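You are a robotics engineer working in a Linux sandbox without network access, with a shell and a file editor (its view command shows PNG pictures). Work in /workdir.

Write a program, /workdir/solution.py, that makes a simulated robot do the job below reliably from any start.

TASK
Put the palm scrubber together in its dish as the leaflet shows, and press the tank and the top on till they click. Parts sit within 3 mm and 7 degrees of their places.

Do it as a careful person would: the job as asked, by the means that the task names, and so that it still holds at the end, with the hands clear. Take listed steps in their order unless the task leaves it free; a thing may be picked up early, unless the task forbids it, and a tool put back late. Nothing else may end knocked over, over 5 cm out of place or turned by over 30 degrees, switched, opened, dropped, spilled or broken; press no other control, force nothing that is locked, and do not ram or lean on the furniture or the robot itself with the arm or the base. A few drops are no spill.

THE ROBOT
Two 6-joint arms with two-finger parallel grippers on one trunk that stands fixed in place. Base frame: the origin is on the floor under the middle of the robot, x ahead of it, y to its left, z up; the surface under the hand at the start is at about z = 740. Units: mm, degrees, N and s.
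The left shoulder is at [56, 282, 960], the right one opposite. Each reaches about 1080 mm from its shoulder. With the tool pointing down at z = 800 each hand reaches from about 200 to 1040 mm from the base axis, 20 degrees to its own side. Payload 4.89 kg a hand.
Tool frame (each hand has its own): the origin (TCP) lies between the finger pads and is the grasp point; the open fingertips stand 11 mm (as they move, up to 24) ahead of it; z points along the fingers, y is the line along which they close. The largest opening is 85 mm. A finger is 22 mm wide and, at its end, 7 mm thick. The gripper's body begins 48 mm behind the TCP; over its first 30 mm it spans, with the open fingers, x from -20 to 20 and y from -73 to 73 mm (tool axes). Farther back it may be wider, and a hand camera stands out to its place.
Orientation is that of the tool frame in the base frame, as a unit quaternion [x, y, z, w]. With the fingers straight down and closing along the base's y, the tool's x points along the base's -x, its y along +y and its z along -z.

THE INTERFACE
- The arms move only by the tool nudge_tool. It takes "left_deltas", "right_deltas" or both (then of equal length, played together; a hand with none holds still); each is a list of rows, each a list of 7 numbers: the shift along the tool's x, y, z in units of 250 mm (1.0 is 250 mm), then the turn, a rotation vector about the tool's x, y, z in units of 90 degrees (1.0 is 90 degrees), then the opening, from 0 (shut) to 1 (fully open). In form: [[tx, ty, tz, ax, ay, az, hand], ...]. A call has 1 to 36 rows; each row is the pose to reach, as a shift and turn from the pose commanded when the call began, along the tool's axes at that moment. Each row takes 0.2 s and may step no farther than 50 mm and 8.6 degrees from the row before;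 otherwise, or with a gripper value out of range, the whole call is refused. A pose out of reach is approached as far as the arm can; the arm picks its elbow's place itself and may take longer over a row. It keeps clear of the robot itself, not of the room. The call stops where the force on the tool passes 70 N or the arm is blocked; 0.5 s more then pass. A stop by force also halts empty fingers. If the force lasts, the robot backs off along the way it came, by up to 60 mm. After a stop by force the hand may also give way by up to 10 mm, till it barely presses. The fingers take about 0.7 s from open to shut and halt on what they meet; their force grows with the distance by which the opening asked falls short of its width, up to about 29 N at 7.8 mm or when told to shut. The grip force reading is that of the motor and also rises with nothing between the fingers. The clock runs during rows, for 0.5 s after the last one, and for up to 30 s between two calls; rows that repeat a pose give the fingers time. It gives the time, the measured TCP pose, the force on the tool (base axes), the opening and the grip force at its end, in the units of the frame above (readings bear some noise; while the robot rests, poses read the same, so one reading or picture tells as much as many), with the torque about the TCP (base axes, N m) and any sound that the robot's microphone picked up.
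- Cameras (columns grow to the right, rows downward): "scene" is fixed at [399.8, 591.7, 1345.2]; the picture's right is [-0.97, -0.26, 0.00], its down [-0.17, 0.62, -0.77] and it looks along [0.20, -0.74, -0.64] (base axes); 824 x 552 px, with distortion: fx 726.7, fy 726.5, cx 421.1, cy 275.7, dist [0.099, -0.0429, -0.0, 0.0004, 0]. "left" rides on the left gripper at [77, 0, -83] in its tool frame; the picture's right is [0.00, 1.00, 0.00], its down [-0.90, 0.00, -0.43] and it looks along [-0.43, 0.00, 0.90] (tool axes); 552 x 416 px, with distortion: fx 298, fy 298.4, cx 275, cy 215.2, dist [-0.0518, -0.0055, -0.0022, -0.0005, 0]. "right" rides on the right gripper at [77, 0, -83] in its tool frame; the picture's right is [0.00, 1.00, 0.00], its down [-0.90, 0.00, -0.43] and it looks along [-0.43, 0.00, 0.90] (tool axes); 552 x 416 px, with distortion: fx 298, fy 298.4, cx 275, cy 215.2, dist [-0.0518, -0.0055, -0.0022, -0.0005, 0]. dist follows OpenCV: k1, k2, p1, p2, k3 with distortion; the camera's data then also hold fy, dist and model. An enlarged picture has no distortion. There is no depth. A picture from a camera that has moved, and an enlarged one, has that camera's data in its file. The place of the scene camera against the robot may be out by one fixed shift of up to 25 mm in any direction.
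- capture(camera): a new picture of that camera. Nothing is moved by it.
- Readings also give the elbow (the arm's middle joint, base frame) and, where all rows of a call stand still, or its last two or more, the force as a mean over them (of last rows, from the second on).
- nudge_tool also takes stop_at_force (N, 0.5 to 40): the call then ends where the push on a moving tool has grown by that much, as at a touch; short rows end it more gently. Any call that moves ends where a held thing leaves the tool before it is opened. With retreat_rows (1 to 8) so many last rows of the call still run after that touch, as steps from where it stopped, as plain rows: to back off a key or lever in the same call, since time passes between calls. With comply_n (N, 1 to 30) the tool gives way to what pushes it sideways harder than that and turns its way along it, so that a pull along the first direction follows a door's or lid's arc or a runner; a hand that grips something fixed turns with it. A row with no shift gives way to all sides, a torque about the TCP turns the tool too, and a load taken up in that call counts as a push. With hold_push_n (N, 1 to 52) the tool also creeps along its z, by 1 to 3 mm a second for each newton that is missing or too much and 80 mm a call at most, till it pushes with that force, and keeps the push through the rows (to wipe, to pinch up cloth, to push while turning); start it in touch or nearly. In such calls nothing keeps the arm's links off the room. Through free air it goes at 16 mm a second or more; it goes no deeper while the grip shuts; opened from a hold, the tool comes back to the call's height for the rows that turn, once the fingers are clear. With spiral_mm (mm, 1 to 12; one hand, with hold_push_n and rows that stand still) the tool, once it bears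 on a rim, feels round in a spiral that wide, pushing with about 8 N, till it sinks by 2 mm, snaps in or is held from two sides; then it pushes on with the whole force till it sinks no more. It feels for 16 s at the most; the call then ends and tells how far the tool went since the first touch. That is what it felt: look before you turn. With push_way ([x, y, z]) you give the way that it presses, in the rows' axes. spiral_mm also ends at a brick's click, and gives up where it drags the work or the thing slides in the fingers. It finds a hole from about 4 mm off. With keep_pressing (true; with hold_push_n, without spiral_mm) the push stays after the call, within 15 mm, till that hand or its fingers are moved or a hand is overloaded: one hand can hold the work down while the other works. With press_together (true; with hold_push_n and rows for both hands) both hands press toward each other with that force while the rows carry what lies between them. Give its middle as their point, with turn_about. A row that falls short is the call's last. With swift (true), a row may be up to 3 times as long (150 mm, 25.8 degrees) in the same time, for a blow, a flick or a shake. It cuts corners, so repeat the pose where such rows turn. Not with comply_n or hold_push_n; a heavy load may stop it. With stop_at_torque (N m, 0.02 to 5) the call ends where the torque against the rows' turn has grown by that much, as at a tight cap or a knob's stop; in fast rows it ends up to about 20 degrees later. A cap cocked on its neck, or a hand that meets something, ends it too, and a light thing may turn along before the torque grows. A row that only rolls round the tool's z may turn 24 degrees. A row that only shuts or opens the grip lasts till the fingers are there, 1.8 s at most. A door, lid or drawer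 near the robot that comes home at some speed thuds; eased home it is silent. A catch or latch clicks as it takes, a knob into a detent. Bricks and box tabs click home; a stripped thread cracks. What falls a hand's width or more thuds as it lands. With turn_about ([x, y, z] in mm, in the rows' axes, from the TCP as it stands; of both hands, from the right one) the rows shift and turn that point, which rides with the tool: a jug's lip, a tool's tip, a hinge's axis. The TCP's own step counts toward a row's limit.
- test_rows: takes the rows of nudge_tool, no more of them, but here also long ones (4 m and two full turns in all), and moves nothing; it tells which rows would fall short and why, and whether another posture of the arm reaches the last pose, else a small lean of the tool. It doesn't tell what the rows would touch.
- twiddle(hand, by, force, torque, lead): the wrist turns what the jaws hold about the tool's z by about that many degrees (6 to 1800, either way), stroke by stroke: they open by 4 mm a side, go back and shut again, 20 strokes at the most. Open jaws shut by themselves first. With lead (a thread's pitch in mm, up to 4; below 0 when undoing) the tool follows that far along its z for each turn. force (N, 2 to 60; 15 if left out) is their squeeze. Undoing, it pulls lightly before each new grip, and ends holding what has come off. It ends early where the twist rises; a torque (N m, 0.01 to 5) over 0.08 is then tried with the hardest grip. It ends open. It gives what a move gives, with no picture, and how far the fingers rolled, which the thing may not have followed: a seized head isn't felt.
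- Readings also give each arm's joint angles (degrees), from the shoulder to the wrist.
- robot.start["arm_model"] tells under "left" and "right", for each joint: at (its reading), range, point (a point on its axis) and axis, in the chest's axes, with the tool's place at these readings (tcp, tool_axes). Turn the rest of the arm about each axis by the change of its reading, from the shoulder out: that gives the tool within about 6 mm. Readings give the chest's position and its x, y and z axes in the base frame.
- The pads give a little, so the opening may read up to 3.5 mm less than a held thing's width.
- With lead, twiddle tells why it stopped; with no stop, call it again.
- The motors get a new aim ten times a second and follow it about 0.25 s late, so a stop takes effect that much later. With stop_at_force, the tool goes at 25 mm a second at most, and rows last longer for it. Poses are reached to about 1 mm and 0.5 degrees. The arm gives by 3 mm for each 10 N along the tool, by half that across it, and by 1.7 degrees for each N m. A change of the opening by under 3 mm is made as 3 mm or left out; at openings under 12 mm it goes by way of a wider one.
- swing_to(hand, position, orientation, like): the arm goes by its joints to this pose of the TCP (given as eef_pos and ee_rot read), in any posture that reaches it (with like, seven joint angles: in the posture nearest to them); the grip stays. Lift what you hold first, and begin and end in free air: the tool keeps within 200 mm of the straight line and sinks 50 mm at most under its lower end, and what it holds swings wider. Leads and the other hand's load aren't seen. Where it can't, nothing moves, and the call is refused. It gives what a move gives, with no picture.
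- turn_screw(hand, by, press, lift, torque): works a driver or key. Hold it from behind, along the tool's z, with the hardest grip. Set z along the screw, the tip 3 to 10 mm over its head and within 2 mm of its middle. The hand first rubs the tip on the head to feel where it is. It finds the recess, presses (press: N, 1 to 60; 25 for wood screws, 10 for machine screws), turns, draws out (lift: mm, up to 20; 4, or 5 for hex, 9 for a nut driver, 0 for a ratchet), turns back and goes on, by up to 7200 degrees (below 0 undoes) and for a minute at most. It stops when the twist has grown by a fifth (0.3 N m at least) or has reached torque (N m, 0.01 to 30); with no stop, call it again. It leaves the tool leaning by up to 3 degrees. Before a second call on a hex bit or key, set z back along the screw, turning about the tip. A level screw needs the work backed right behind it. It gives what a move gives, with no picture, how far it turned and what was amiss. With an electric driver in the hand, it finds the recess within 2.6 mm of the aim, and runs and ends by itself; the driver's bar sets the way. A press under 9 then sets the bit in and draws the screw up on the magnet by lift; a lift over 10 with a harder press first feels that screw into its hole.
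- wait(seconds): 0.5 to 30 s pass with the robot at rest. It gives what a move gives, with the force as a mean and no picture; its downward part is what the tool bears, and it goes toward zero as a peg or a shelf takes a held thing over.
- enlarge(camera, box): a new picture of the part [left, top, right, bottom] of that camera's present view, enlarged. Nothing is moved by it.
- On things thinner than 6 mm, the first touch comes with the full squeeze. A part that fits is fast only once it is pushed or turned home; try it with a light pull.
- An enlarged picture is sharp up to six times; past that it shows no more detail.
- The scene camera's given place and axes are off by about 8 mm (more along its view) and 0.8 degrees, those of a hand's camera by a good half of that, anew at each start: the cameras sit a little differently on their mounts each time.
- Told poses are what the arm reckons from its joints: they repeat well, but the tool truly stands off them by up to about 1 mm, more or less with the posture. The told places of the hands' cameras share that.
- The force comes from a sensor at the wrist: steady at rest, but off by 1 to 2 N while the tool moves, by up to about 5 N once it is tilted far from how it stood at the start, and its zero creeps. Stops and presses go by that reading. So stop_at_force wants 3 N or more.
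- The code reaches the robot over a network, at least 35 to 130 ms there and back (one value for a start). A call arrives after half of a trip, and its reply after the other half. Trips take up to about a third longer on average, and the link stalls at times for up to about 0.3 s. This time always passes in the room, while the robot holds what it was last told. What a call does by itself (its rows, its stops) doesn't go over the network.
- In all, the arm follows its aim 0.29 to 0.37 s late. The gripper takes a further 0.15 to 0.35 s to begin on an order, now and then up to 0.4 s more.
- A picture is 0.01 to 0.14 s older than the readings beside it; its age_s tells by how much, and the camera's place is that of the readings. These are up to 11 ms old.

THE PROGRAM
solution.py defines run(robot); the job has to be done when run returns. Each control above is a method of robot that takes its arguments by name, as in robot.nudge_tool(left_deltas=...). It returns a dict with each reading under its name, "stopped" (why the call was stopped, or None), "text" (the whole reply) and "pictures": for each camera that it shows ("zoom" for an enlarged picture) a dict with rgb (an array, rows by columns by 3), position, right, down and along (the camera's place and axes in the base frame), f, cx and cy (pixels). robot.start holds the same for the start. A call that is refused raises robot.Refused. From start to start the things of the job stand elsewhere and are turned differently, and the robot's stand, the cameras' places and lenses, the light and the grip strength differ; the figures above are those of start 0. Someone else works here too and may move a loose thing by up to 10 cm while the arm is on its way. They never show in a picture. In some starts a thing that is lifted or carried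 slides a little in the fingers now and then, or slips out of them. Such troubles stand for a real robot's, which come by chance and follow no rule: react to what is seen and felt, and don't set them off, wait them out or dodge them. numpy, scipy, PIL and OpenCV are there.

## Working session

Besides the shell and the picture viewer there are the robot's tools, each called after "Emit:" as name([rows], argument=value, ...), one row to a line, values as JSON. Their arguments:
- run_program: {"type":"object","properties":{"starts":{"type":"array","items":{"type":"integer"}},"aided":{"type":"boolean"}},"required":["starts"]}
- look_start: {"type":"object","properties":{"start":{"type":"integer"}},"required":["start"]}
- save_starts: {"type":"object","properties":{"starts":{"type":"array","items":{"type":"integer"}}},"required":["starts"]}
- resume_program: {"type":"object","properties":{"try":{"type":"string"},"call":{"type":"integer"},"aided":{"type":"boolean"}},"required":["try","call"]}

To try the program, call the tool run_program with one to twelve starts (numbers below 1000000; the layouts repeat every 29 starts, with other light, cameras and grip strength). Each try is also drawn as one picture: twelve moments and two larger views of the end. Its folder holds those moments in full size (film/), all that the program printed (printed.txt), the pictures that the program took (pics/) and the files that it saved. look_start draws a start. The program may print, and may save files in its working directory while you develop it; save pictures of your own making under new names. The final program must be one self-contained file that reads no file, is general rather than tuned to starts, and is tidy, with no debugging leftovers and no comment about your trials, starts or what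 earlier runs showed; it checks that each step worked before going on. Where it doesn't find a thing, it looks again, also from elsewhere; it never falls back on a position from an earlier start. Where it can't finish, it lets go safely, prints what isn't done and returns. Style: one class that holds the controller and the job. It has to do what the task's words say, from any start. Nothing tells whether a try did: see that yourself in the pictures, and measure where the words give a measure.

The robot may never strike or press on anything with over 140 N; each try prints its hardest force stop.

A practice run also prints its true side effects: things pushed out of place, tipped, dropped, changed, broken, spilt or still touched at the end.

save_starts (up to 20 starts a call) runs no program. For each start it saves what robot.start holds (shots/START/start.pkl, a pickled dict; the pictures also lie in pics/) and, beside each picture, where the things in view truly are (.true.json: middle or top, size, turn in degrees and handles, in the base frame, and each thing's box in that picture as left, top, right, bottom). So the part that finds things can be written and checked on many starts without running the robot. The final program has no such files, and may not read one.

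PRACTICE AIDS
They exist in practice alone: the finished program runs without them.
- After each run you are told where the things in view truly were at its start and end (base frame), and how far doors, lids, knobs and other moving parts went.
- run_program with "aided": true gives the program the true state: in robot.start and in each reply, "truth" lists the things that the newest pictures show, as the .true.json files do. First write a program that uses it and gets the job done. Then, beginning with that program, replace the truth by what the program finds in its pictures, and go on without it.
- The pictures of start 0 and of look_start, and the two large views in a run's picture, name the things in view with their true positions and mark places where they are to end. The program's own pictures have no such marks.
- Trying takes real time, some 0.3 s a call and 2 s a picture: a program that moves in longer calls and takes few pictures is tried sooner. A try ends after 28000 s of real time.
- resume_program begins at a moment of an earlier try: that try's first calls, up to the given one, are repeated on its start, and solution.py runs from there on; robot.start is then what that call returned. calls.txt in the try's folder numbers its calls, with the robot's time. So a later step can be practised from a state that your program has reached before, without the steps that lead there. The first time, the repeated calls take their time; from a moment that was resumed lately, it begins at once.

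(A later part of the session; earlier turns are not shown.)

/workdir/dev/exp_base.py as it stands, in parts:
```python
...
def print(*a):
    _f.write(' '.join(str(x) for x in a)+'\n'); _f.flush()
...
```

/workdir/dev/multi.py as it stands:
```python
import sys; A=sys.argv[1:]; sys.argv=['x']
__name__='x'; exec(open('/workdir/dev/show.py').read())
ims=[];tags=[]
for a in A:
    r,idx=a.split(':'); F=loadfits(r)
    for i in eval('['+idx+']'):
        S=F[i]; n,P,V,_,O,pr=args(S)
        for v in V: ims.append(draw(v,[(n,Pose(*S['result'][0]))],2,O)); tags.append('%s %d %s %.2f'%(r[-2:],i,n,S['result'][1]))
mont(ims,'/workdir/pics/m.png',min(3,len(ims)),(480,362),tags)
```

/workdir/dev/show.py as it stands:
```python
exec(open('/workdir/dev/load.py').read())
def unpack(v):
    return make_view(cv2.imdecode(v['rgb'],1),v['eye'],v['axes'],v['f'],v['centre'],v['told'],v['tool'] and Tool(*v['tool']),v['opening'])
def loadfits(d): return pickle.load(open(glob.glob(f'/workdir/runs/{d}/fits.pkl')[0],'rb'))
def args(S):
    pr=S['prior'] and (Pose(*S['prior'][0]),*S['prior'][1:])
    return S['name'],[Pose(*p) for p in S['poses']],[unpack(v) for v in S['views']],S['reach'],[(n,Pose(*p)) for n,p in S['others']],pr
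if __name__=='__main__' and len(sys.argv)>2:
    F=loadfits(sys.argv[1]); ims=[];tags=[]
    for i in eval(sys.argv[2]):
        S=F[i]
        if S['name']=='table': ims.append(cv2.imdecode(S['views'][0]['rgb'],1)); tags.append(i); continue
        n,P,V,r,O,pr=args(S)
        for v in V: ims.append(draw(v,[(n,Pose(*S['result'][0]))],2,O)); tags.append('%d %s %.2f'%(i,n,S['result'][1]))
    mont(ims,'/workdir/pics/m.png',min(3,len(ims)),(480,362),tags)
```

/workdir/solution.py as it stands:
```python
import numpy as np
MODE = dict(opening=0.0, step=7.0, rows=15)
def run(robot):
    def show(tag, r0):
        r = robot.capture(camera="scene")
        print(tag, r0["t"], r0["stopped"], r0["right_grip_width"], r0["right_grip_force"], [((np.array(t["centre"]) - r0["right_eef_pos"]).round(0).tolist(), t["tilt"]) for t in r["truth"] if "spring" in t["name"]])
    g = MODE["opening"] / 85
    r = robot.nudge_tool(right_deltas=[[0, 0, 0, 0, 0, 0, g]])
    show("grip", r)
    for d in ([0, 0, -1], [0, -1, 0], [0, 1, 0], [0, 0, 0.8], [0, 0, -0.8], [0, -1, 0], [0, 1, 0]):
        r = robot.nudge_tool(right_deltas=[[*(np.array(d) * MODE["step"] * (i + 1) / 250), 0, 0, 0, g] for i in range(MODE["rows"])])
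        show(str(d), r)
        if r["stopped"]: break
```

```bash
cd /workdir && grep -E ' top' runs/023_start36/out.txt | grep -E 'grasp|grip|still' | cut -c1-160 | head -5; cat > dev/x_drop.py <<'EOF'
import numpy as np
def run(robot):
    def show(tag, r0):
        r = robot.capture(camera="scene")
        print(tag, r0["t"], r0["stopped"], r0["right_grip_width"], r0["right_grip_force"], [((np.array(t["centre"]) - r0["right_eef_pos"]).round(0).tolist(), t["tilt"]) for t in r["truth"] if "pump top" in t["name"]])
    for opening in (0, 40.5, 0, 40.5):
        g = opening / 85
        r = robot.nudge_tool(right_deltas=[[0, 0, 0, 0, 0, 0, g]])
        show("grip", r)
        for d, step, n in (([0, 0, -1], 15, 7), ([0, -1, 0], 25, 4), ([0, 1, 0], 25, 4), ([0, 0, 1], 15, 6)):
            r = robot.nudge_tool(right_deltas=[[*(np.array(d) * step * (i + 1) / 250), 0, 0, 0, g] for i in range(n)])
            show(str(d), r)
            if r["stopped"]: return
        r = robot.nudge_tool(right_deltas=[[0, 0, 2 * (i + 1) / 250, 0, 0, 0, g] for i in range(14)], stop_at_force=4)
        r = robot.nudge_tool(right_deltas=[[0, 0, 0, 0, 0, 0, 58 / 85]])
        dz = r["right_eef_pos"][2] - robot.start["right_eef_pos"][2]
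        r = robot.nudge_tool(right_deltas=[[0, 0, dz / 250, 0, 0, 0, 58 / 85]])
EOF
cp dev/x_drop.py solution.py
```

```text
  284 c208 s107 grasp top mount right ([ 0.    0.   26.98] [ 0.  0. -1.] 0.00) 59.50 roll -41.85 [ 0. -0. -1.] (6.85 12.68)
  291 c211 s108 still there top 0.91 [-0.46  0.15  0.09]
  293 c213 s109 still there top 0.92 [-0.36  0.28  0.51]
  295 c214 s109 grip top 45.10 [ 0.42 -0.39 -0.2 ] [-0.5 -0.5  0. ]
  323 c232 s115 grasp top mount right ([ 0.    0.   26.98] [ 0.  0. -1.] 0.00) 59.50 roll -1.71 [-0. -0. -1.] (7.30 41.74)
```

Emit:
resume_program(try="023_start36", call=213, aided=true)

```text
start 36: the program ran to its end; ended at 327 s after 30 calls; force stops 0; side effects: none; picture: runs/028_start36/film.png
truly, at the start (base frame, mm): scrubber dish middle [607.0, -82.0, 764.0], turned -87.0 degrees; bristle head middle [711.0, 91.0, 768.0], turned -172.0 degrees; soap valve middle [633.0, 51.0, 764.0], turned 111.0 degrees; tank seal middle [593.0, -228.0, 756.0], turned 58.0 degrees; pump spring middle [673.0, -162.0, 763.0], turned 28.0 degrees; soap tank middle [718.0, -70.0, 775.0], turned -61.0 degrees; pump top middle [679.0, -253.0, 768.0], turned 146.0 degrees; cloth tray middle [705.0, -480.0, 760.0], turned -90.0 degrees; tray divider middle [675.0, -317.0, 766.0], turned 0.0 degrees; striped glass cloth middle [597.0, 255.0, 750.0], its own corners [[701.0, 356.0, 745.0], [540.0, 382.0, 741.0], [504.0, 141.0, 741.0], [692.0, 142.0, 743.0]], 55% lying open; checked tea towel middle [807.0, 252.0, 754.0], its own corners [[854.0, 288.0, 748.0], [751.0, 364.0, 726.0], [704.0, 135.0, 748.0], [917.0, 158.0, 741.0]], 37% lying open; lemon curd jar middle [585.0, -710.0, 766.0], turned -90.0 degrees; shortbread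 box middle [705.0, -710.0, 756.0], turned 3.0 degrees; small grey board middle [607.0, -82.0, 747.0], turned -87.0 degrees
truly, at the end (base frame, mm): scrubber dish middle [607.0, -82.0, 764.0], turned -87.0 degrees; bristle head middle [609.0, -82.0, 779.0], turned -137.0 degrees; soap valve middle [609.0, -83.0, 797.0], turned 94.0 degrees; tank seal middle [608.0, -82.0, 789.0], turned 55.0 degrees; pump spring middle [609.0, -82.0, 845.0], turned 31.0 degrees; soap tank middle [609.0, -82.0, 819.0], turned -61.0 degrees; pump top middle [678.0, -253.0, 768.0], turned 146.0 degrees; tray divider middle [675.0, -317.0, 766.0], turned 0.0 degrees; small grey board middle [607.0, -82.0, 747.0], turned -87.0 degrees; cloth tray middle [705.0, -480.0, 760.0], turned -90.0 degrees; scrubber leaflet middle [956.0, -98.0, 874.0], turned -96.0 degrees; striped glass cloth middle [597.0, 255.0, 750.0], its own corners [[701.0, 356.0, 745.0], [540.0, 382.0, 741.0], [504.0, 141.0, 741.0], [692.0, 142.0, 743.0]], 55% lying open
grip 295.4 None 45.1 38.7 [([-0.0, 0.0, -11.0], 0)]
[0, 0, -1] 297.6 None 45.1 38.5 [([-0.0, 1.0, -11.0], 0)]
[0, -1, 0] 299.3 None 45.1 38.6 [([-1.0, 1.0, -11.0], 0)]
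[0, 1, 0] 300.9 None 45.1 38.3 [([-0.0, 1.0, -6.0], 0)]
[0, 0, 1] 303.0 None 45.1 38.6 [([0.0, 0.0, -6.0], 0)]
grip 310.4 None 45.1 19.3 [([0.0, 0.0, -11.0], 0)]
[0, 0, -1] 312.7 None 45.1 19.3 [([-0.0, 0.0, -11.0], 1)]
[0, -1, 0] 314.4 None 45.1 19.2 [([-1.0, 1.0, -11.0], 1)]
[0, 1, 0] 316.0 None 45.1 19.2 [([0.0, 1.0, -11.0], 1)]
[0, 0, 1] 318.1 None 45.1 19.3 [([-0.0, 0.0, -11.0], 0)]
grip 325.3 None 45.1 39.0 [([-0.0, 0.0, -11.0], 0)]
[0, 0, -1] 327.2 stopped in row 6 (right hand): the held thing left the tool; the commanded pose is now the measured one 0.0 5.1 [([-0.0, 0.0, -98.0], 0)]
```

```bash
cd /workdir && sed 's/(0, 40.5, 0, 40.5)/[40.5]*7/; s/            show(str(d), r)/            if d[1] == 1 or r["stopped"]: show(str(d), r)/; s/        show("grip", r)/        pass/' dev/x_drop.py > solution.py
```

```text
(no output)
```

Emit:
resume_program(try="023_start36", call=213, aided=true)

```text
start 36: the program ran to its end; ended at 325 s after 21 calls; force stops 0; side effects: none; picture: runs/029_start36/film.png
truly, at the start (base frame, mm): scrubber dish middle [607.0, -82.0, 764.0], turned -87.0 degrees; bristle head middle [711.0, 91.0, 768.0], turned -172.0 degrees; soap valve middle [633.0, 51.0, 764.0], turned 111.0 degrees; tank seal middle [593.0, -228.0, 756.0], turned 58.0 degrees; pump spring middle [673.0, -162.0, 763.0], turned 28.0 degrees; soap tank middle [718.0, -70.0, 775.0], turned -61.0 degrees; pump top middle [679.0, -253.0, 768.0], turned 146.0 degrees; cloth tray middle [705.0, -480.0, 760.0], turned -90.0 degrees; tray divider middle [675.0, -317.0, 766.0], turned 0.0 degrees; striped glass cloth middle [597.0, 255.0, 750.0], its own corners [[701.0, 356.0, 745.0], [540.0, 382.0, 741.0], [504.0, 141.0, 741.0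], [692.0, 142.0, 743.0]], 55% lying open; checked tea towel middle [807.0, 252.0, 754.0], its own corners [[854.0, 288.0, 748.0], [751.0, 364.0, 726.0], [704.0, 135.0, 748.0], [917.0, 158.0, 741.0]], 37% lying open; lemon curd jar middle [585.0, -710.0, 766.0], turned -90.0 degrees; shortbread box middle [705.0, -710.0, 756.0], turned 3.0 degrees; small grey board middle [607.0, -82.0, 747.0], turned -87.0 degrees
truly, at the end (base frame, mm): scrubber dish middle [607.0, -82.0, 764.0], turned -87.0 degrees; bristle head middle [609.0, -82.0, 779.0], turned -137.0 degrees; tank seal middle [608.0, -82.0, 789.0], turned 55.0 degrees; pump spring middle [609.0, -82.0, 845.0], turned 31.0 degrees; soap tank middle [609.0, -82.0, 819.0], turned -61.0 degrees; pump top middle [679.0, -253.0, 768.0], turned 146.0 degrees; tray divider middle [675.0, -317.0, 766.0], turned 0.0 degrees; small grey board middle [607.0, -82.0, 747.0], turned -87.0 degrees; cloth tray middle [705.0, -480.0, 760.0], turned -90.0 degrees; scrubber leaflet middle [956.0, -98.0, 874.0], turned -96.0 degrees; striped glass cloth middle [597.0, 255.0, 750.0], its own corners [[701.0, 356.0, 745.0], [540.0, 382.0, 741.0], [504.0, 141.0, 741.0], [692.0, 142.0, 743.0]], 55% lying open
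[0, 1, 0] 300.6 None 45.1 19.1 [([-1.0, 0.0, -11.0], 0)]
[0, 1, 0] 314.8 None 45.1 18.6 [([-0.0, 1.0, -11.0], 0)]
[0, 0, -1] 325.0 stopped in row 7 (right hand): the held thing left the tool; the commanded pose is now the measured one 40.8 0.1 [([1.0, 1.0, -116.0], 0)]
```

```bash
cd /workdir && for r in runs/019* runs/020* runs/021* runs/022* runs/023*; do echo $r $(grep -E 'inspect [a-z]+ 0\.[0-5]|has moved' $r/out.txt | head -4 | sed -E 's/ +/ /g; s/tilt.*//' | tr '\n' '|' | cut -c1-260); done; for n in head valve seal tank spring top; do echo $n $(grep -h " grip $n" runs/019*/out.txt runs/02*/out.txt | awk '{print $6}' | sort -n | uniq -c | awk '{printf "%s(%s) ", $2, $1}'); done
```

```text
runs/019_start36
runs/019_start40
runs/019_start41
runs/019_start42
runs/019_start43
runs/019_start46
runs/019_start47
runs/019_start48
runs/020_start46
runs/021_start43 97 c67 s52 oops it has moved| 102 c72 s53 inspect spring 0.00 ERR [ 11.7 -75.9 2.7] |
runs/022_start46 117 c75 s60 SETBACK head it has moved| 123 c80 s61 inspect head 0.04 ERR [51.2 -5.4 20.1] |
runs/022_start47 247 c167 s93 inspect tank 0.12 ERR [-56.1 1.1 33.8] | 310 c205 s114 SETBACK spring it has moved| 316 c211 s115 inspect spring 0.02 ERR [-30.5 -72.1 2. ] |
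runs/023_start36
runs/023_start40
runs/023_start41 127 c85 s66 SETBACK head it has moved| 132 c90 s67 inspect head 0.09 ERR [47.3 -2.2 3.9] |
runs/023_start49 69 c50 s50 SETBACK head it has moved| 74 c55 s51 inspect head 0.34 ERR [39.7 21.7 1.7] |
runs/023_start50 243 c174 s114 inspect spring 0.17 ERR [459.6 -17.3 713.3] | 278 c206 s149 inspect spring 0.35 ERR [560.1 134.1 781.3] | 289 c211 s153 inspect spring 0.38 ERR [559.4 134.5 774.1] | 323 c243 s189 inspect spring 0.34 ERR [558.8 135.5 780.1] |
runs/023_start51
runs/023_start52 304 c216 s101 inspect spring 0.58 ERR [-0.5 -0.9 0.3] |
runs/023_start54
head 52.80(2) 53.00(1) 53.20(2) 53.50(6) 53.60(1) 54.00(3)
valve 11.50(1) 11.60(1) 11.70(1) 11.90(1) 12.00(7) 12.10(2)
seal 6.40(1) 6.50(2) 6.70(3) 6.80(2) 6.90(1) 7.00(1) 7.20(1)
tank 48.70(2) 49.20(3) 49.30(1) 49.50(1) 49.60(5) 49.70(1) 49.90(1) 50.00(1)
spring 19.10(1) 19.20(7) 19.50(1) 19.60(7) 19.70(2) 19.90(3) 20.00(1) 20.10(5)
top 45.10(3) 45.40(2) 45.60(1) 46.00(5) 46.10(2)
```

```bash
cd /workdir && grep -H -A1 ' natural ' runs/022*/out.txt runs/023*/out.txt | grep -B1 'inspect spring' | grep natural | sed -E 's/runs\///; s/\/out.txt: */ /; s/ at \[[^]]*\]//g; s/ +/ /g' | cut -c1-170; python3 dev/multi.py 023_start52:101 023_start50:385 023_start54:96
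```

```text
022_start46 267 c185 s119 natural 0.68 ERR [0.5 0.3 0. ] tilt 90.0/90 free 0.68 ERR [0.5 0.4 0.1] tilt 89.7/90
022_start46 312 c206 s125 natural 0.78 ERR [0.5 0.8 0.7] tilt 90.0/90 free 0.78 ERR [0.5 0.6 0.4] tilt 90.5/90
022_start46 379 c246 s139 natural 0.67 ERR [0.8 0.1 0.8] tilt 0.0/0 free 0.68 ERR [0.6 0.2 1. ] tilt 1.3/0
022_start47 361 c241 s133 natural 0.67 ERR [1.9 0.7 0.5] tilt 0.0/0 free 0.68 ERR [1.8 0.8 0.6] tilt 1.7/0
023_start36 275 c204 s106 natural 0.66 ERR [-0.5 0.2 0.2] tilt 0.0/0 free 0.67 ERR [-0.5 0.1 0.1] tilt 1.4/0
023_start40 291 c214 s113 natural 0.71 ERR [ 0.4 1.2 -0. ] tilt 0.0/0 free 0.71 ERR [0.4 1.2 0.4] tilt 2.2/0
023_start41 302 c214 s137 natural 0.70 ERR [-0.9 0.3 0.5] tilt 0.0/0 free 0.72 ERR [-1.3 -0.2 1.1] tilt 2.0/0
023_start49 279 c202 s127 natural 0.71 ERR [-0.8 -0.5 1. ] tilt 0.0/0 free 0.72 ERR [-0.9 -0.3 0.9] tilt 1.0/0
023_start50 243 c174 s114 natural 0.14 ERR [459.5 -19.2 711.2] tilt 90.0/90 free 0.17 ERR [459.6 -17.3 713.3] tilt 75.6/90
023_start50 278 c206 s149 natural 0.35 ERR [560.1 134.1 781.3] tilt 0.0/90 free 0.37 ERR [560.7 135.3 773.1] tilt 10.3/90
023_start50 289 c211 s153 natural 0.38 ERR [559.4 134.5 774.1] tilt 0.0/90 free 0.38 ERR [559.7 135.2 781.1] tilt 9.3/90
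023_start50 323 c243 s189 natural 0.34 ERR [558.8 135.5 780.1] tilt 0.0/90 free 0.37 ERR [559.5 134.6 780.1] tilt 12.3/90
023_start50 333 c248 s193 natural 0.38 ERR [559.8 134.5 773.7] tilt 0.0/90 free 0.39 ERR [559.3 133.8 781.8] tilt 11.1/90
023_start50 365 c280 s228 natural 0.40 ERR [560.4 134.8 772.8] tilt 0.0/90 free 0.37 ERR [559.5 134.9 779.7] tilt 11.6/90
023_start50 374 c285 s232 natural 0.42 ERR [560.4 134.7 772.8] tilt 0.0/90 free 0.34 ERR [561. 134. 783.4] tilt 25.4/90
023_start50 406 c317 s267 natural 0.34 ERR [558. 134.1 779.7] tilt 0.0/90 free 0.37 ERR [558.9 133.8 783.1] tilt 12.4/90
023_start50 415 c322 s271 natural 0.34 ERR [558.4 134. 780.3] tilt 0.0/90 free 0.39 ERR [559.7 135. 780.2] tilt 12.5/90
023_start50 448 c354 s306 natural 0.35 ERR [559.2 135.6 780.4] tilt 0.0/90 free 0.45 ERR [561.4 135.2 770.3] tilt 3.9/90
023_start50 458 c359 s310 natural 0.33 ERR [558.3 134. 783.5] tilt 0.0/90 free 0.40 ERR [558. 134.7 773.9] tilt 7.6/90
023_start50 490 c391 s345 natural 0.42 ERR [560.3 134.2 773. ] tilt 0.0/90 free 0.36 ERR [559.4 134.6 779.7] tilt 12.4/90
023_start50 500 c396 s349 natural 0.40 ERR [560.4 134.7 773.3] tilt 0.0/90 free 0.32 ERR [557.6 132. 790.2] tilt 17.4/90
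023_start50 532 c428 s383 natural 0.33 ERR [558.4 134. 783.3] tilt 0.0/90 free 0.38 ERR [559.3 133.5 783.2] tilt 13.0/90
023_start50 540 c433 s387 natural 0.43 ERR [560. 134.7 773.4] tilt 0.0/90 free 0.48 ERR [559.9 134.1 773. ] tilt 4.5/90
023_start50 575 c465 s421 natural 0.42 ERR [559.7 134.9 773.1] tilt 0.0/90 free 0.40 ERR [560.1 135.1 780.4] tilt 8.0/90
023_start51 228 c170 s100 natural 0.68 ERR [0.4 0.5 0.7] tilt 0.0/0 free 0.67 ERR [0.2 0.6 0.7] tilt 1.4/0
023_start52 304 c216 s101 natural 0.58 ERR [-0.5 -0.9 0.3] tilt 0.0/0 free 0.62 ERR [ 0.1 -1.2 0.6] tilt 3.4/0
023_start54 210 c160 s96 natural 0.70 ERR [-0.6 -0.2 -0.5] tilt 0.0/0 free 0.71 ERR [-0.9 -0.2 -0.4] tilt 1.6/0
```

View /workdir/pics/m.png

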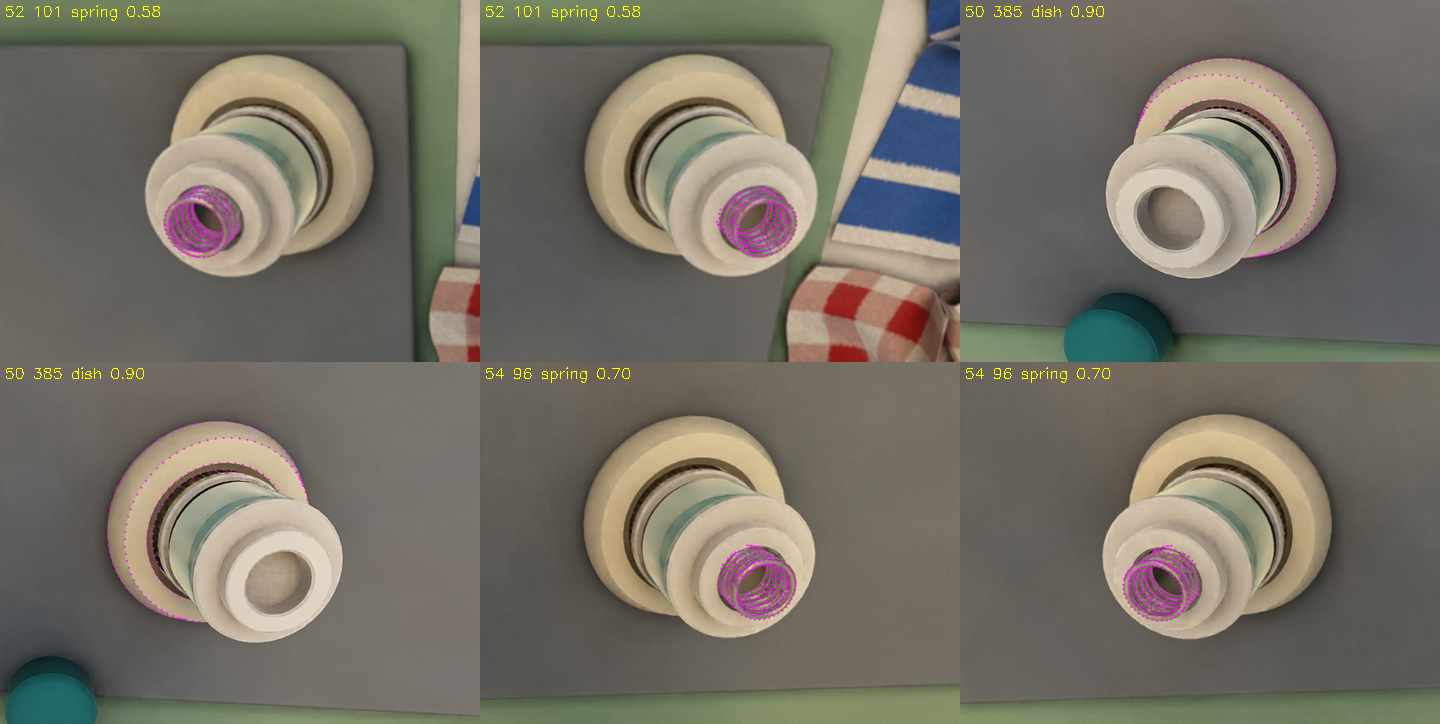

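```bash
cd /workdir && cat src/b_geom.py
```

```text
RADIUS = {name: max(r for r, _ in section) for name, section in SECTION.items()}
HEIGHT = {name: max(z for _, z in section) for name, section in SECTION.items()}


# ---------------------------------------------------------------- geometry

def unit(v):
    v = np.asarray(v, float)
    return v / np.maximum(np.linalg.norm(v, axis=-1, keepdims=True), 1e-12)


def angle(a, b):
    return float(np.degrees(np.arccos(np.clip(unit(a) @ unit(b), -1, 1))))


def turn(axis, degrees):
    return Rotation.from_rotvec(unit(axis) * np.radians(degrees)).as_matrix()


def swing(a, b):
    """The least rotation that takes direction a to direction b."""
    axis = np.cross(a, b)
    return turn(axis if np.linalg.norm(axis) > 1e-9 else frame(a)[:, 0], angle(a, b))


def heading(degrees):
    return np.array([np.cos(np.radians(degrees)), np.sin(np.radians(degrees)), 0.0])


def frame(z, toward=(0.8, 0.36, 0.48)):
    """Axes (as columns) with the given z, and x as near to `toward` as can be."""
    y = unit(np.cross(z, toward))
    return np.column_stack([np.cross(y, z), y, z])


def middle(name, pose):
    return pose.foot + pose.axis * HEIGHT[name] / 2


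def about_middle(name, centre, axis):
    return Pose(np.asarray(centre, float) - axis * HEIGHT[name] / 2, axis)


def depth_below_middle(name, axis):
    r, z = np.array(SECTION[name]).T
    return float(np.max(r * np.hypot(axis[0], axis[1]) - (z - HEIGHT[name] / 2) * axis[2]))


@lru_cache(None)
def section_distance(name):
    """Signed distance to the section, on a 0.2 mm grid that reaches 20 mm beyond it."""
    solid = np.zeros((int(HEIGHT[name] * 5) + 200, int(RADIUS[name] * 5) + 100), np.uint8)
    cv2.fillPoly(solid, [np.round((np.array(SECTION[name]) + [0, 20]) * 5).astype(np.int32)], 1)
    return (cv2.distanceTransform(1 - solid, cv2.DIST_L2, 5) - cv2.distanceTransform(solid, cv2.DIST_L2, 5) + solid) / 5


def part_distance(name, pose, points):
    """Signed distance of points to a part; right up to 20 mm, and at least 20 beyond."""
    grid = section_distance(name)
    offset = points - pose.foot
    z = offset @ pose.axis
    r = np.sqrt(np.maximum(np.einsum("...i,...i", offset, offset) - z * z, 0))
    return grid[np.clip(z * 5 + 100.5, 0, grid.shape[0] - 1).astype(int),
                np.minimum(r * 5 + 0.5, grid.shape[1] - 1).astype(int)]


def tip_ahead(opening):
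    """How far the fingertips stand ahead of the TCP; they swing on 57 mm links."""
    return 57 * np.sqrt(1 - (opening / 114 - 0.094) ** 2) - 32.3


def outline(name, pose, eye, spacing):
    """Points on the lines that a part shows from `eye`, and the lines' directions there."""
    section = np.array(SECTION[name], float)
    run = np.roll(section, -1, 0) - section
    normal = unit(run[:, ::-1] * [1, -1])
    axes = frame(pose.axis, eye - pose.foot + 1e-6)
    ex, _, ez = (eye - pose.foot) @ axes
    points, tangents = [], []
    for i, (r, z) in enumerate(section):
        before, after = normal[i - 1], normal[i]
        if r > 0:
            a = np.linspace(0, 2 * np.pi, max(12, int(2 * np.pi * r / spacing)), endpoint=False)
            faces = [n[0] * (ex * np.cos(a) - r) + n[1] * (ez - z) > 0 for n in (before, after)]
            convex = before[0] * after[1] - before[1] * after[0] > 0
            a = a[(faces[0] ^ faces[1]) & convex | faces[0] & faces[1] & (i in CREASES[name])]
            points.append(np.column_stack([r * np.cos(a), r * np.sin(a), np.full(len(a), z)]))
            tangents.append(np.column_stack([-np.sin(a), np.cos(a), 0 * a]))
        count = int(np.linalg.norm(run[i]) / spacing)
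        cos = (after[0] * r - after[1] * (ez - z)) / (after[0] * ex) if after[0] > 0.01 else 2
        if count and abs(cos) < 1:
            on = section[i] + run[i] * (np.arange(count)[:, None] + 0.5) / count
            for sin in (np.sqrt(1 - cos * cos), -np.sqrt(1 - cos * cos)):
                points.append(np.column_stack([on[:, 0] * cos, on[:, 0] * sin, on[:, 1]]))
                tangents.append(np.tile(unit([run[i, 0] * cos, run[i, 0] * sin, run[i, 1]]), (count, 1)))
    points, tangents = np.vstack(points) @ axes.T + pose.foot, np.vstack(tangents) @ axes.T
    seen = ~behind_part(name, pose, points, eye)
    return points[seen], tangents[seen]


def wire_outline(pose, eye, spacing):
    """The like for the spring, a helix whose first and last turns are flat."""
    radius, rise = RADIUS["spring"] - WIRE_RADIUS, HEIGHT["spring"] - 2 * WIRE_RADIUS
    turns = np.arange(-1, rise / WIRE_PITCH + 1, spacing / (np.pi * radius))
    a = 2 * np.pi * turns + pose.spin
    wire = np.column_stack([radius * np.cos(a), radius * np.sin(a), WIRE_RADIUS + np.clip(WIRE_PITCH * turns, 0, rise)])
    wire = wire @ frame(pose.axis).T + pose.foot - eye
    tangents = unit(np.gradient(wire, axis=0))
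    flank = WIRE_RADIUS * unit(np.cross(tangents, wire))
    points = np.vstack([wire + flank, wire - flank])
    along = unit(points) @ wire.T
    covered = np.sum(wire ** 2, 1) - along ** 2 < WIRE_RADIUS ** 2 + spacing ** 2 / 2
    seen = ~np.any(covered & (along < np.linalg.norm(points, axis=1)[:, None] - 1.5 * WIRE_RADIUS), 1)
    return points[seen] + eye, np.vstack([tangents, tangents])[seen]


def behind_part(name, pose, points, eye):
    steps = np.concatenate([[0.6, 1.2], np.arange(2, 12, 1.0), np.arange(12, 100, 2.5)])
    rays = points[:, None] + unit(eye - points)[:, None] * steps[:, None]
    return part_distance(name, pose, rays).min(1) < -0.15


# ---------------------------------------------------------------- pictures

def mounted(told, mount):
    """A camera's true place and axes (as rows), from the told ones and its shift and turn on the mount."""
    eye, axes = told
    return eye + mount[:3] @ axes, Rotation.from_rotvec(mount[3:]).as_matrix().T @ axes


def make_view(rgb, eye, axes, f, centre, told=None, tool=None, opening=None):
    rgb = rgb.astype(np.float32)
    smooth = blur(rgb, 1.0)
    gradient = [cv2.Sobel(smooth, -1, 1, 0) / 8, cv2.Sobel(smooth, -1, 0, 1) / 8]
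    return View(rgb, gradient, eye, axes, f, np.array(centre, float), told, tool, opening)


def picture_view(picture, mount=np.zeros(6), tool=None, opening=None):
    """The view of a picture that has no distortion."""
    axes = Rotation.from_matrix([picture[k] for k in ("right", "down", "along")]).as_matrix()
    told = np.array(picture["position"], float), axes
    return make_view(picture["rgb"], *mounted(told, mount), picture["f"], (picture["cx"], picture["cy"]),
                     told, tool, opening)


def project(view, points):
    local = (points - view.eye) @ view.axes.T
    return local[..., :2] / np.maximum(local[..., 2:], 1.0) * view.f + view.centre


def on_level(view, pixels, z):
    """Where the rays through pixels meet the level z."""
    flat = (np.asarray(pixels, float) - view.centre) / view.f
    rays = np.concatenate([flat, np.ones(flat.shape[:-1] + (1,))], -1) @ view.axes
    return view.eye + rays * (z - view.eye[2]) / rays[..., 2:]


def pixels_per_mm(view, point):
    return view.f / ((point - view.eye) @ view.axes[2])


def sample(image, pixels, border=cv2.BORDER_REPLICATE):
    """Values of an image at an array (rows by columns by 2) of pixel places."""
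    return cv2.remap(image, pixels.astype(np.float32), None, cv2.INTER_LINEAR, borderMode=border)


def blur(image, sigma):
    return cv2.GaussianBlur(image, (0, 0), sigma)


def disc(radius):
    size = 2 * max(1, int(round(radius))) + 1
    return cv2.getStructuringElement(cv2.MORPH_ELLIPSE, (size, size))


def ramp(value, low, high):
    return np.clip((value - low) / (high - low), 0, 1)


def in_sight(view, points):
    """Which points lie inside the picture and are not behind the fingers."""
    pixels = project(view, points)
    seen = np.all((pixels > 3) & (pixels < np.array(view.rgb.shape[1::-1]) - 4), -1)
    if view.tool is None:
        return seen
    place, axes = view.tool
    eye = (view.eye - place) @ axes
    rays = (points - view.eye) @ axes + 1e-9
    half, tip = view.opening / 2, tip_ahead(view.opening)
    boxes = [([-12, half - 0.8, tip - 40], [12, half + 9, tip + 1]),
             ([-8, half + 7, tip - 40], [8, half + 15, tip - 2]),
             ([-21, half + 1, -90], [21, half + 60, tip - 36])]
    for (low, high), side in product(boxes, ([1, 1, 1], [1, -1, 1])):
        a, b = (np.multiply(low, side) - eye) / rays, (np.multiply(high, side) - eye) / rays
        enter, leave = np.minimum(a, b).max(-1), np.maximum(a, b).min(-1)
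        seen &= ~((enter < leave) & (enter < 1) & (leave > 0))
    return seen


def visible_outline(name, pose, view, spacing, others=()):
    """The outline's points, their pixels, and the normals to the outline in the picture."""
    if name == "spring":
        points, tangents = wire_outline(pose, view.eye, spacing)
    else:
        points, tangents = outline(name, pose, view.eye, spacing)
    seen = in_sight(view, points)
    for other, other_pose in others:
        seen &= ~behind_part(other, other_pose, points, view.eye)
    if name == "head" and pose.axis @ unit(view.eye - pose.foot) > 0.4:
        seen &= (points - pose.foot) @ pose.axis > BRISTLES - 0.1
    points, tangents = points[seen], tangents[seen]
    pixels = project(view, points)
    along = unit(project(view, points + 0.05 * tangents) - pixels)
    return points, pixels, along[:, ::-1] * [1, -1]


def redness(view):
    """A view in which only the edges of red things are left."""
    return view._replace(gradient=[np.dstack([g[..., 0] - g[..., 1], g[..., 0] - g[..., 2]]) for g in view.gradient])


def match_edges(name, pose, view, reach, others=()):
    """Looks across the outline for edges within `reach` mm.

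    Gives the outline's points, the directions across it, how far the edge lies that way, and its strength (0 to 1).
    """
    points, pixels, normals = visible_outline(name, pose, view, RADIUS[name] / 22, others)
    if len(points) == 0:
        return points, points, np.zeros(0), np.zeros(0)
    local = (points - view.eye) @ view.axes.T
    across = np.column_stack([normals, -np.sum(normals * local[:, :2], 1) / local[:, 2]]) @ view.axes
    scale = np.linalg.norm(across, axis=1) * view.f / local[:, 2]
    span = int(np.ceil(max(reach * np.median(scale), 2)))
    steps = np.arange(-span - 1, span + 2)
    places = pixels[:, None] + normals[:, None] * steps[:, None]
    gx, gy = (sample(g, places) for g in view.gradient)
    nx, ny = normals[:, 0, None, None], normals[:, 1, None, None]
    cross, along = np.linalg.norm(gx * nx + gy * ny, axis=2), np.linalg.norm(gy * nx - gx * ny, axis=2)
    low, mid, high = cross[:, :-2], cross[:, 1:-1], cross[:, 2:]
    clear = np.maximum(mid - 1.5 * along[:, 1:-1] - 1.0, 0)
    strength = clear / (clear + 3.0) * ((mid >= low) & (mid > high))
    best = np.argmax(strength * np.exp(-0.7 * (steps[1:-1] / span) ** 2), 1)
    low, mid, high, strength = (v[np.arange(len(best)), best] for v in (low, mid, high, strength))
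    offset = steps[1:-1][best] + np.clip(0.5 * (high - low) / np.maximum(2 * mid - low - high, 1e-6), -0.5, 0.5)
    return points, unit(across), offset / scale, strength


def pose_terms(name, pose, points, across):
    """How far points move across the outline for a shift of the part (3) and a turn about its middle (3)."""
    return np.column_stack([across, np.cross(points - middle(name, pose), across) @ frame(pose.axis)])


def stepped(name, pose, step):
    axis = Rotation.from_rotvec(frame(pose.axis)[:, :2] @ step[3:5]).apply(pose.axis)
    return about_middle(name, middle(name, pose) + step[:3], axis)._replace(spin=pose.spin + step[5])


def robust_step(terms, offsets, strength, scale, prior_terms, prior_offsets):
    """Least squares that lets go of edges which disagree by much more than `scale`."""
    step = np.zeros(terms.shape[1])
    for width in scale * np.array([4, 2, 1.5, 1, 1, 1]):
        weight = strength / (1 + ((offsets - terms @ step) / width) ** 2) ** 2 / 0.3 ** 2
        step = np.linalg.solve((terms.T * weight) @ terms + prior_terms.T @ prior_terms,
                               (terms.T * weight) @ offsets + prior_terms.T @ prior_offsets)
    return step


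def fit(name, pose, views, others=(), prior=None):
    """Fits a part's pose to the edges in some views. Gives the pose and its support.

    A prior is (pose, axes, spread of the middle along these axes in mm, spread of the tilt about them in degrees).
    """
    if name == "spring":
        pose = max((pose._replace(spin=spin) for spin in np.radians(range(0, 360, 36))),
                   key=lambda spun: sum(support(name, spun, view, others) for view in views))
    for reach in (min(3, RADIUS[name] / 5), min(2, RADIUS[name] / 6), 1.2, 0.7, 0.4, 0.4):
        points, across, offsets, strength = (
            np.concatenate(v) for v in zip(*(match_edges(name, pose, view, reach, others) for view in views)))
        prior_terms, prior_offsets = np.diag([0.3, 0.3, 0.3, 4, 4, 1]), np.zeros(6)
        if prior:
            wanted, axes, shift, tilt = prior
            spread = np.concatenate([shift, np.radians(tilt)])
            terms = block_diag(axes.T, axes.T @ frame(pose.axis) * [1, 1, 0])
            gap = np.concatenate([(middle(name, wanted) - middle(name, pose)) @ axes,
                                  np.cross(pose.axis, wanted.axis) @ axes])
            prior_terms = np.vstack([prior_terms, terms / spread[:, None]])
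            prior_offsets = np.concatenate([prior_offsets, gap / spread])
        pose = stepped(name, pose, robust_step(pose_terms(name, pose, points, across), offsets, strength,
                                               0.15 + reach / 5, prior_terms, prior_offsets))
    return pose, np.mean([support(name, pose, view, others) for view in views])


def support(name, pose, view, others=()):
    """The share of a part's outline that has an edge on it."""
    _, _, offsets, strength = match_edges(name, pose, view, 0.5, others)
    return float(np.sum(ramp(strength, 0, 0.4) * ramp(np.abs(offsets), 0.6, 0.25)) / max(len(offsets), 50))


def directions(step, most=180):
    """Directions about `step` degrees apart, from straight up to `most` degrees away from it."""
    found = []
    for tilt in np.radians(np.arange(0, most + 1, step)):
        count = max(1, round(360 * np.sin(tilt) / step))
        found += [UP * np.cos(tilt) + heading(360 * k / count) * np.sin(tilt) for k in range(count)]
    return found


def edge_field(view, sigma):
    """Thin edges as blurred vectors at twice their angle, so that opposite contrasts agree."""
    gx, gy = view.gradient
    field = np.dstack([np.sum(gx * gx - gy * gy, 2), np.sum(2 * gx * gy, 2)])
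    size = np.sqrt(np.linalg.norm(field, axis=2)) + 1e-3
    ridge = np.maximum(size - blur(size, 2.0) - 0.3, 0)
    return blur(field * (ridge / (size + 4) / size ** 2)[..., None], sigma)


def slide(name, poses, view, reach, others=()):
    """Slides each pose across the view, by up to `reach` mm, to where it meets most edges. Gives scores and middles."""
    scale = pixels_per_mm(view, middle(name, poses[0]))
    grain = max(0.35 + RADIUS[name] / 40, reach / 20)
    field = edge_field(view, max(grain * scale, 1.0))
    count = int(reach / grain)
    shifts = grain * np.array([s for s in product(range(-count, count + 1), repeat=2) if np.hypot(*s) <= count + 0.5])
    scores, middles = np.zeros(len(poses)), np.array([middle(name, pose) for pose in poses])
    for i, pose in enumerate(poses):
        _, pixels, normals = visible_outline(name, pose, view, RADIUS[name] / 9, others)
        if len(pixels) > 8:
            nx, ny = normals.T
            met = sample(field, pixels[None] + scale * shifts[:, None], cv2.BORDER_CONSTANT)
            score = np.einsum("spk,kp->s", met, [nx * nx - ny * ny, 2 * nx * ny]) / (len(pixels) + 40)
            scores[i] = score.max()
            middles[i] += shifts[np.argmax(score)] @ view.axes[:2]
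    return scores, middles


def search(name, poses, views, reach, others=(), prior=None):
    """The best fit that starts within `reach` mm of one of some rough poses, and its support.

    Upside down a part shows few lines, which are easily met by chance, so such a fit counts for less.
    """
    def fitted(start):
        pose, met = fit(name, start, views, others, prior)
        return pose, met - 0.12 * (pose.axis[2] < -0.5 and name not in REVERSIBLE)

    best, share = fitted(poses[0])
    for _ in range(2):
        scores, middles = zip(*(slide(name, poses, view, reach, others) for view in views))
        ranked = np.argsort(-sum(scores))
        upright = [i for i in ranked if poses[i].axis[2] > 0.8]
        for i in dict.fromkeys([0, *upright[:3], *ranked[:5]]):
            rays = [unit(m[i] - view.eye) for m, view in zip(middles, views)]
            across = [np.eye(3) - 0.998 * np.outer(ray, ray) for ray in rays]
            centre = np.linalg.solve(sum(across), sum(a @ m[i] for a, m in zip(across, middles)))
            pose, met = fitted(about_middle(name, centre, poses[i].axis))
            if met > share + 0.015:
                best, share = pose, met
        if share > 0.85:
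            break
        poses, reach = [about_middle(name, middle(name, best), frame(best.axis) @ d) for d in directions(6, 12)], 5
    return best, share


def calibration(name, views, poses):
    """The shift and turn of a hand camera on its mount that make its sightings of a part agree, and their misfits."""
    seen = [(view.axes @ (middle(name, pose) - view.eye), view.axes @ pose.axis) for view, pose in zip(views, poses)]

    def misfits(x):
        rows = []
        for view, (centre, axis) in zip(views, seen):
            eye, axes = mounted(view.told, x[:6])
            shift = (axes @ (x[6:9] - eye) - centre * (1 + x[11])) @ frame(unit(centre))
            tilt = np.degrees(axes @ unit([x[9], x[10], 1]) - axis)[:2]
            rows.append(np.concatenate([shift / [0.15, 0.15, 0.4], tilt / 0.4]))
        return np.array(rows)

    def with_priors(x, level):
        rest = [] if level is None else [(x[8] - depth_below_middle(name, unit([x[9], x[10], 1])) - level) / 0.2]
        return np.concatenate([misfits(x).ravel(), x[:3] / 5, x[3:6] / 0.01, x[11:] / 0.01, rest])

    best = np.concatenate([np.zeros(6), middle(name, poses[0]), poses[0].axis[:2], [0]])
    best = least_squares(with_priors, best, x_scale="jac", args=[None]).x
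    bottom = best[8] - depth_below_middle(name, unit([best[9], best[10], 1]))
    best = least_squares(with_priors, best, x_scale="jac", args=[MAT_Z if bottom < MAT_Z + 6 else BOARD_Z]).x
    return best[:6], np.abs(misfits(best)).max(1)
```

```bash
cd /workdir && cat dev/ed.py; cat src/c_survey.py; sed -n 218,228p src/e_job.py
```

```text
def sub(f,a,b,n=1):
    p='/workdir/src/'+{'a':'a_head','b':'b_geom','c':'c_survey','d':'d_plan','e':'e_job'}[f]+'.py'; s=open(p).read()
    assert s.count(a)>=1, 'missing: '+a
    assert n==0 or s.count(a)==n, 'count %d: '%s.count(a)+a
    open(p,'w').write(s.replace(a,b))
def span(f,a,b,new):
    p='/workdir/src/'+{'a':'a_head','b':'b_geom','c':'c_survey','d':'d_plan','e':'e_job'}[f]+'.py'; s=open(p).read()
    i=s.index(a); j=s.index(b,i+1) if b else len(s)
    open(p,'w').write(s[:i]+new+s[j:])


# ---------------------------------------------------------------- the table seen from above

def mosaic(views):
    """One view straight down, put together from views that share their eye."""
    axes, f, centre, size = np.array([[0.0, 1, 0], [1, 0, 0], [0, 0, -1]]), 900.0, (680, 180), (1360, 840)
    above = views[0]._replace(axes=axes, f=f, centre=np.array(centre))
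    points = on_level(above, np.dstack(np.meshgrid(*map(np.arange, size))), BOARD_Z)
    rgb, covered = np.zeros(points.shape), np.zeros(points.shape[:2], bool)
    for view in views:
        tile, seen = sample(view.rgb, project(view, points)), in_sight(view._replace(tool=None), points)
        shared = seen & covered
        exposure = np.median((rgb[shared] + 1) / (tile[shared] + 1), 0) if shared.any() else 1
        rgb[seen & ~covered] = tile[seen & ~covered] * exposure
        covered |= seen
    _, nearest_covered = distance_transform_edt(~covered, return_indices=True)
    return make_view(rgb[tuple(nearest_covered)], above.eye, axes, f, centre)


def tones(rgb):
    """The logarithms of green over red, of green over blue, and of green."""
    red, green, blue = np.moveaxis(np.log(rgb + 8), -1, 0)
    return np.stack([green - red, green - blue, green])


def mat_like(rgb):
    over_red, over_blue, light = tones(blur(rgb, 1.0))
    return (ramp(over_red + over_blue, 0.15, 0.27) * ramp(over_red, -0.04, 0.0)
            * ramp(over_red - over_blue, 0.15, 0.05) * ramp(light, 3.6, 4.0))


def grid(xs, ys):
    return np.stack(np.meshgrid(xs, ys, [0.0], indexing="ij"), -1)[:, :, 0]


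def find_board(view):
    """The middle and axes of the grey board on the green mat, and how clearly it shows (0 to 1)."""
    green = mat_like(view.rgb)
    along_x, along_y = np.linspace(-1, 1, 20), np.linspace(-1, 1, 40)
    rim = np.vstack([*grid([-1, 1], along_y), *grid(along_x, [-1, 1])]) * [*BOARD_HALF, 0]
    out = np.vstack([*grid([-1, 1], 0 * along_y), *grid(0 * along_x, [-1, 1])])

    def contrast(centres, yaw, band):
        outside, inside = (
            sample(green, project(view, centres[:, None] + (rim + side * out) @ turn(UP, yaw).T), cv2.BORDER_CONSTANT)
            for side in (band, -band))
        return np.mean(outside - inside, 1)

    centre, yaw = np.array([650.0, 0.0, BOARD_Z]), 0.0
    for count, step, turns in ((40, 8.0, 8), (5, 2.5, 4), (4, 0.8, 3)):
        span = np.arange(-count, count + 1) * step
        centres = centre + grid(span, span).reshape(-1, 3)
        yaws = yaw + np.arange(-turns, turns + 1) * step * 0.35
        scores = np.array([contrast(centres, a, step) + contrast(centres, a, 2 * step) for a in yaws]) / 2
        i, k = np.unravel_index(np.argmax(scores), scores.shape)
        centre, yaw = centres[k], yaws[i]
    return centre, turn(UP, yaw), float(contrast(centre[None], yaw, 6.0)[0])


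def find_table(view):
    """The board, the mat's edges and the foot line of the leaflet, or None."""
    board, axes, clearness = find_board(view)
    if clearness < 0.35:
        return None
    green = mat_like(view.rgb)
    under = np.array([*board[:2], MAT_Z])
    xs, ys = np.arange(-260, 261, 2.0), np.arange(-320, 321, 2.0)
    on_mat = sample(green, project(view, under + grid(xs, ys)), cv2.BORDER_CONSTANT)
    across, ahead = np.cumsum(on_mat.mean(0) - 0.1), np.cumsum(on_mat.mean(1) - 0.2)
    mat = under[[0, 1, 1]] + [xs[np.argmin(ahead[xs < -BOARD_HALF[0]])], ys[np.argmin(across[ys < -BOARD_HALF[1]])],
                              ys[ys > BOARD_HALF[1]][np.argmax(across[ys > BOARD_HALF[1]])]]
    xs, lines = np.arange(90, 300, 1.0), []
    for yaw in np.arange(-15, 15.1, 0.5):
        points = under + grid(xs, np.arange(-160, 161, 4.0)) @ turn(UP, yaw).T
        share = sample(green, project(view, points), cv2.BORDER_CONSTANT).mean(1)
        fall = np.convolve(share, [-1, -1, -1, 0, 1, 1, 1], "valid")
        lines.append((fall.max(), xs[3 + np.argmax(fall)], yaw))
    _, distance, yaw = max(lines)
    return Table(board, axes, *mat, under + heading(yaw) * distance, -heading(yaw))


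def likeness(view, table):
    """For each part, the plainest first, a picture of how much its surroundings have that part's colour or grain."""
    tone = tones(blur(view.rgb, 1.0))
    spots = table.board + grid(np.arange(-80, 81, 8.0), np.arange(-180, 181, 8.0)) @ table.axes.T
    grey = np.median(tones(sample(view.rgb, project(view, spots))), (1, 2), keepdims=True)
    over_red, over_blue, light = (tone - grey).astype(np.float32)
    scale = pixels_per_mm(view, table.board)
    pale = ramp(light, 0.1, 0.3) * ramp(over_red, 0.1, 0.05)
    cream = pale * ramp(over_blue - over_red, 0.09, 0.17)
    teal = ramp(over_red - over_blue, 0.05, 0.15)
    dark = ramp(light, -0.6, -0.9) * ramp(np.abs(over_red), 0.5, 0.3)
    grain = ramp(np.abs(light - cv2.medianBlur(cv2.medianBlur(blur(light, 1.5), 5), 5)), 0.03, 0.12)
    maps = {"dish": cream, "top": ramp(over_red, 0.5, 0.75), "seal": dark, "head": pale - cream,
            "tank": pale - cream + teal * ramp(over_red, 0.7, 0.5), "valve": ramp(over_red, -0.5, -0.9), "spring": grain}
    found = {}
    for name, image in maps.items():
        kernel = disc(RADIUS[name] * scale).astype(np.float32)
        found[name] = blur(cv2.filter2D(image, -1, kernel / kernel.sum()), 2 * scale)
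    return found


def candidates(view, table, likely, name, taken):
    """Up to five places on the mat, away from the parts already `taken`, that look like a part; and how much so."""
    peaks = (likely > 0.08) & (likely >= cv2.dilate(likely, disc(4)))
    on_board, on_mat = (on_level(view, np.argwhere(peaks)[:, ::-1], z + HEIGHT[name] / 2) for z in (BOARD_Z, MAT_Z))
    places = np.where(board_margin(table, on_board)[:, None] > 0, on_board, on_mat)
    inside = np.min([places[:, 0] - table.near, places[:, 1] - table.right, table.left - places[:, 1]], 0)
    score = likely[peaks] * (0.5 + 0.5 * ramp(inside, 0, 15))
    score *= (inside > -10) & ((places - table.leaflet) @ table.facing > RADIUS[name] * 0.6)
    for other, pose in taken.items():
        sight = np.linalg.norm(np.cross(unit(places - view.eye), middle(other, pose) - view.eye), axis=1)
        score *= sight > RADIUS[other] + 3
    for _ in range(5):
        if score.any():
            place = places[np.argmax(score)]
            yield place, score.max()
            score *= np.linalg.norm(places - place, axis=1) > RADIUS[name]


def find_part(view, table, likely, name, taken, before, riders=()):
    """A part's pose in a view from above, or None. It is preferred where it was `before`; `riders` sit on it."""
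    best = SURE[name] + 0.2, None
    for place, score in candidates(view, table, likely, name, taken):
        guesses = [about_middle(name, place, axis) for axis in stances(name)]
        hiding = [(rider, Pose(guesses[0].foot + UP * SEAT[rider], UP)) for rider in riders]
        pose, share = search(name, guesses, [crop(view, place, RADIUS[name] * 2.2 + 5)], 3 + RADIUS[name] / 2, hiding,
                             (guesses[0], np.eye(3), [50, 50, 1], [1e3] * 3))
        trace("find", name, place, score, share)
        if name in SMALL:
            pose = about_middle(name, place, pose.axis)
        stayed = before is not None and np.linalg.norm(middle(name, pose) - middle(name, before)) < 20
        rank = share + min(score, 0.6) + 0.15 * stayed
        if share > SURE[name] * 0.65 and rank > best[0]:
            best = rank, pose
    return best[1]


def crop(view, point, half):
    """The part of a view within `half` mm of a point."""
    size = int(2 * half * pixels_per_mm(view, point))
    corner = np.round(project(view, point)) - size // 2
    rgb = sample(view.rgb, corner + np.dstack(np.meshgrid(range(size), range(size))))
    return make_view(rgb, view.eye, view.axes, view.f, view.centre - corner)


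def stances(name):
    """Axes to try for a part that may stand, lean or lie any way."""
    return directions(18, 90 if name in REVERSIBLE else 36 if name == "dish" else 180)
    def find_work(self):
        """Looks down from one place after another till the board shows, and takes the hand on its side."""
        for self.hand in SIDE:
            self.park()
        for point in ((650, 0), (650, -200), (650, 200), (800, 0), (500, 0)):
            self.table = find_table(self.view_from_above(point))
            if self.table:
                self.switch_to("left" if self.table.board[1] > 0 else "right")
                return
        raise Setback("the board is not to be seen")
```

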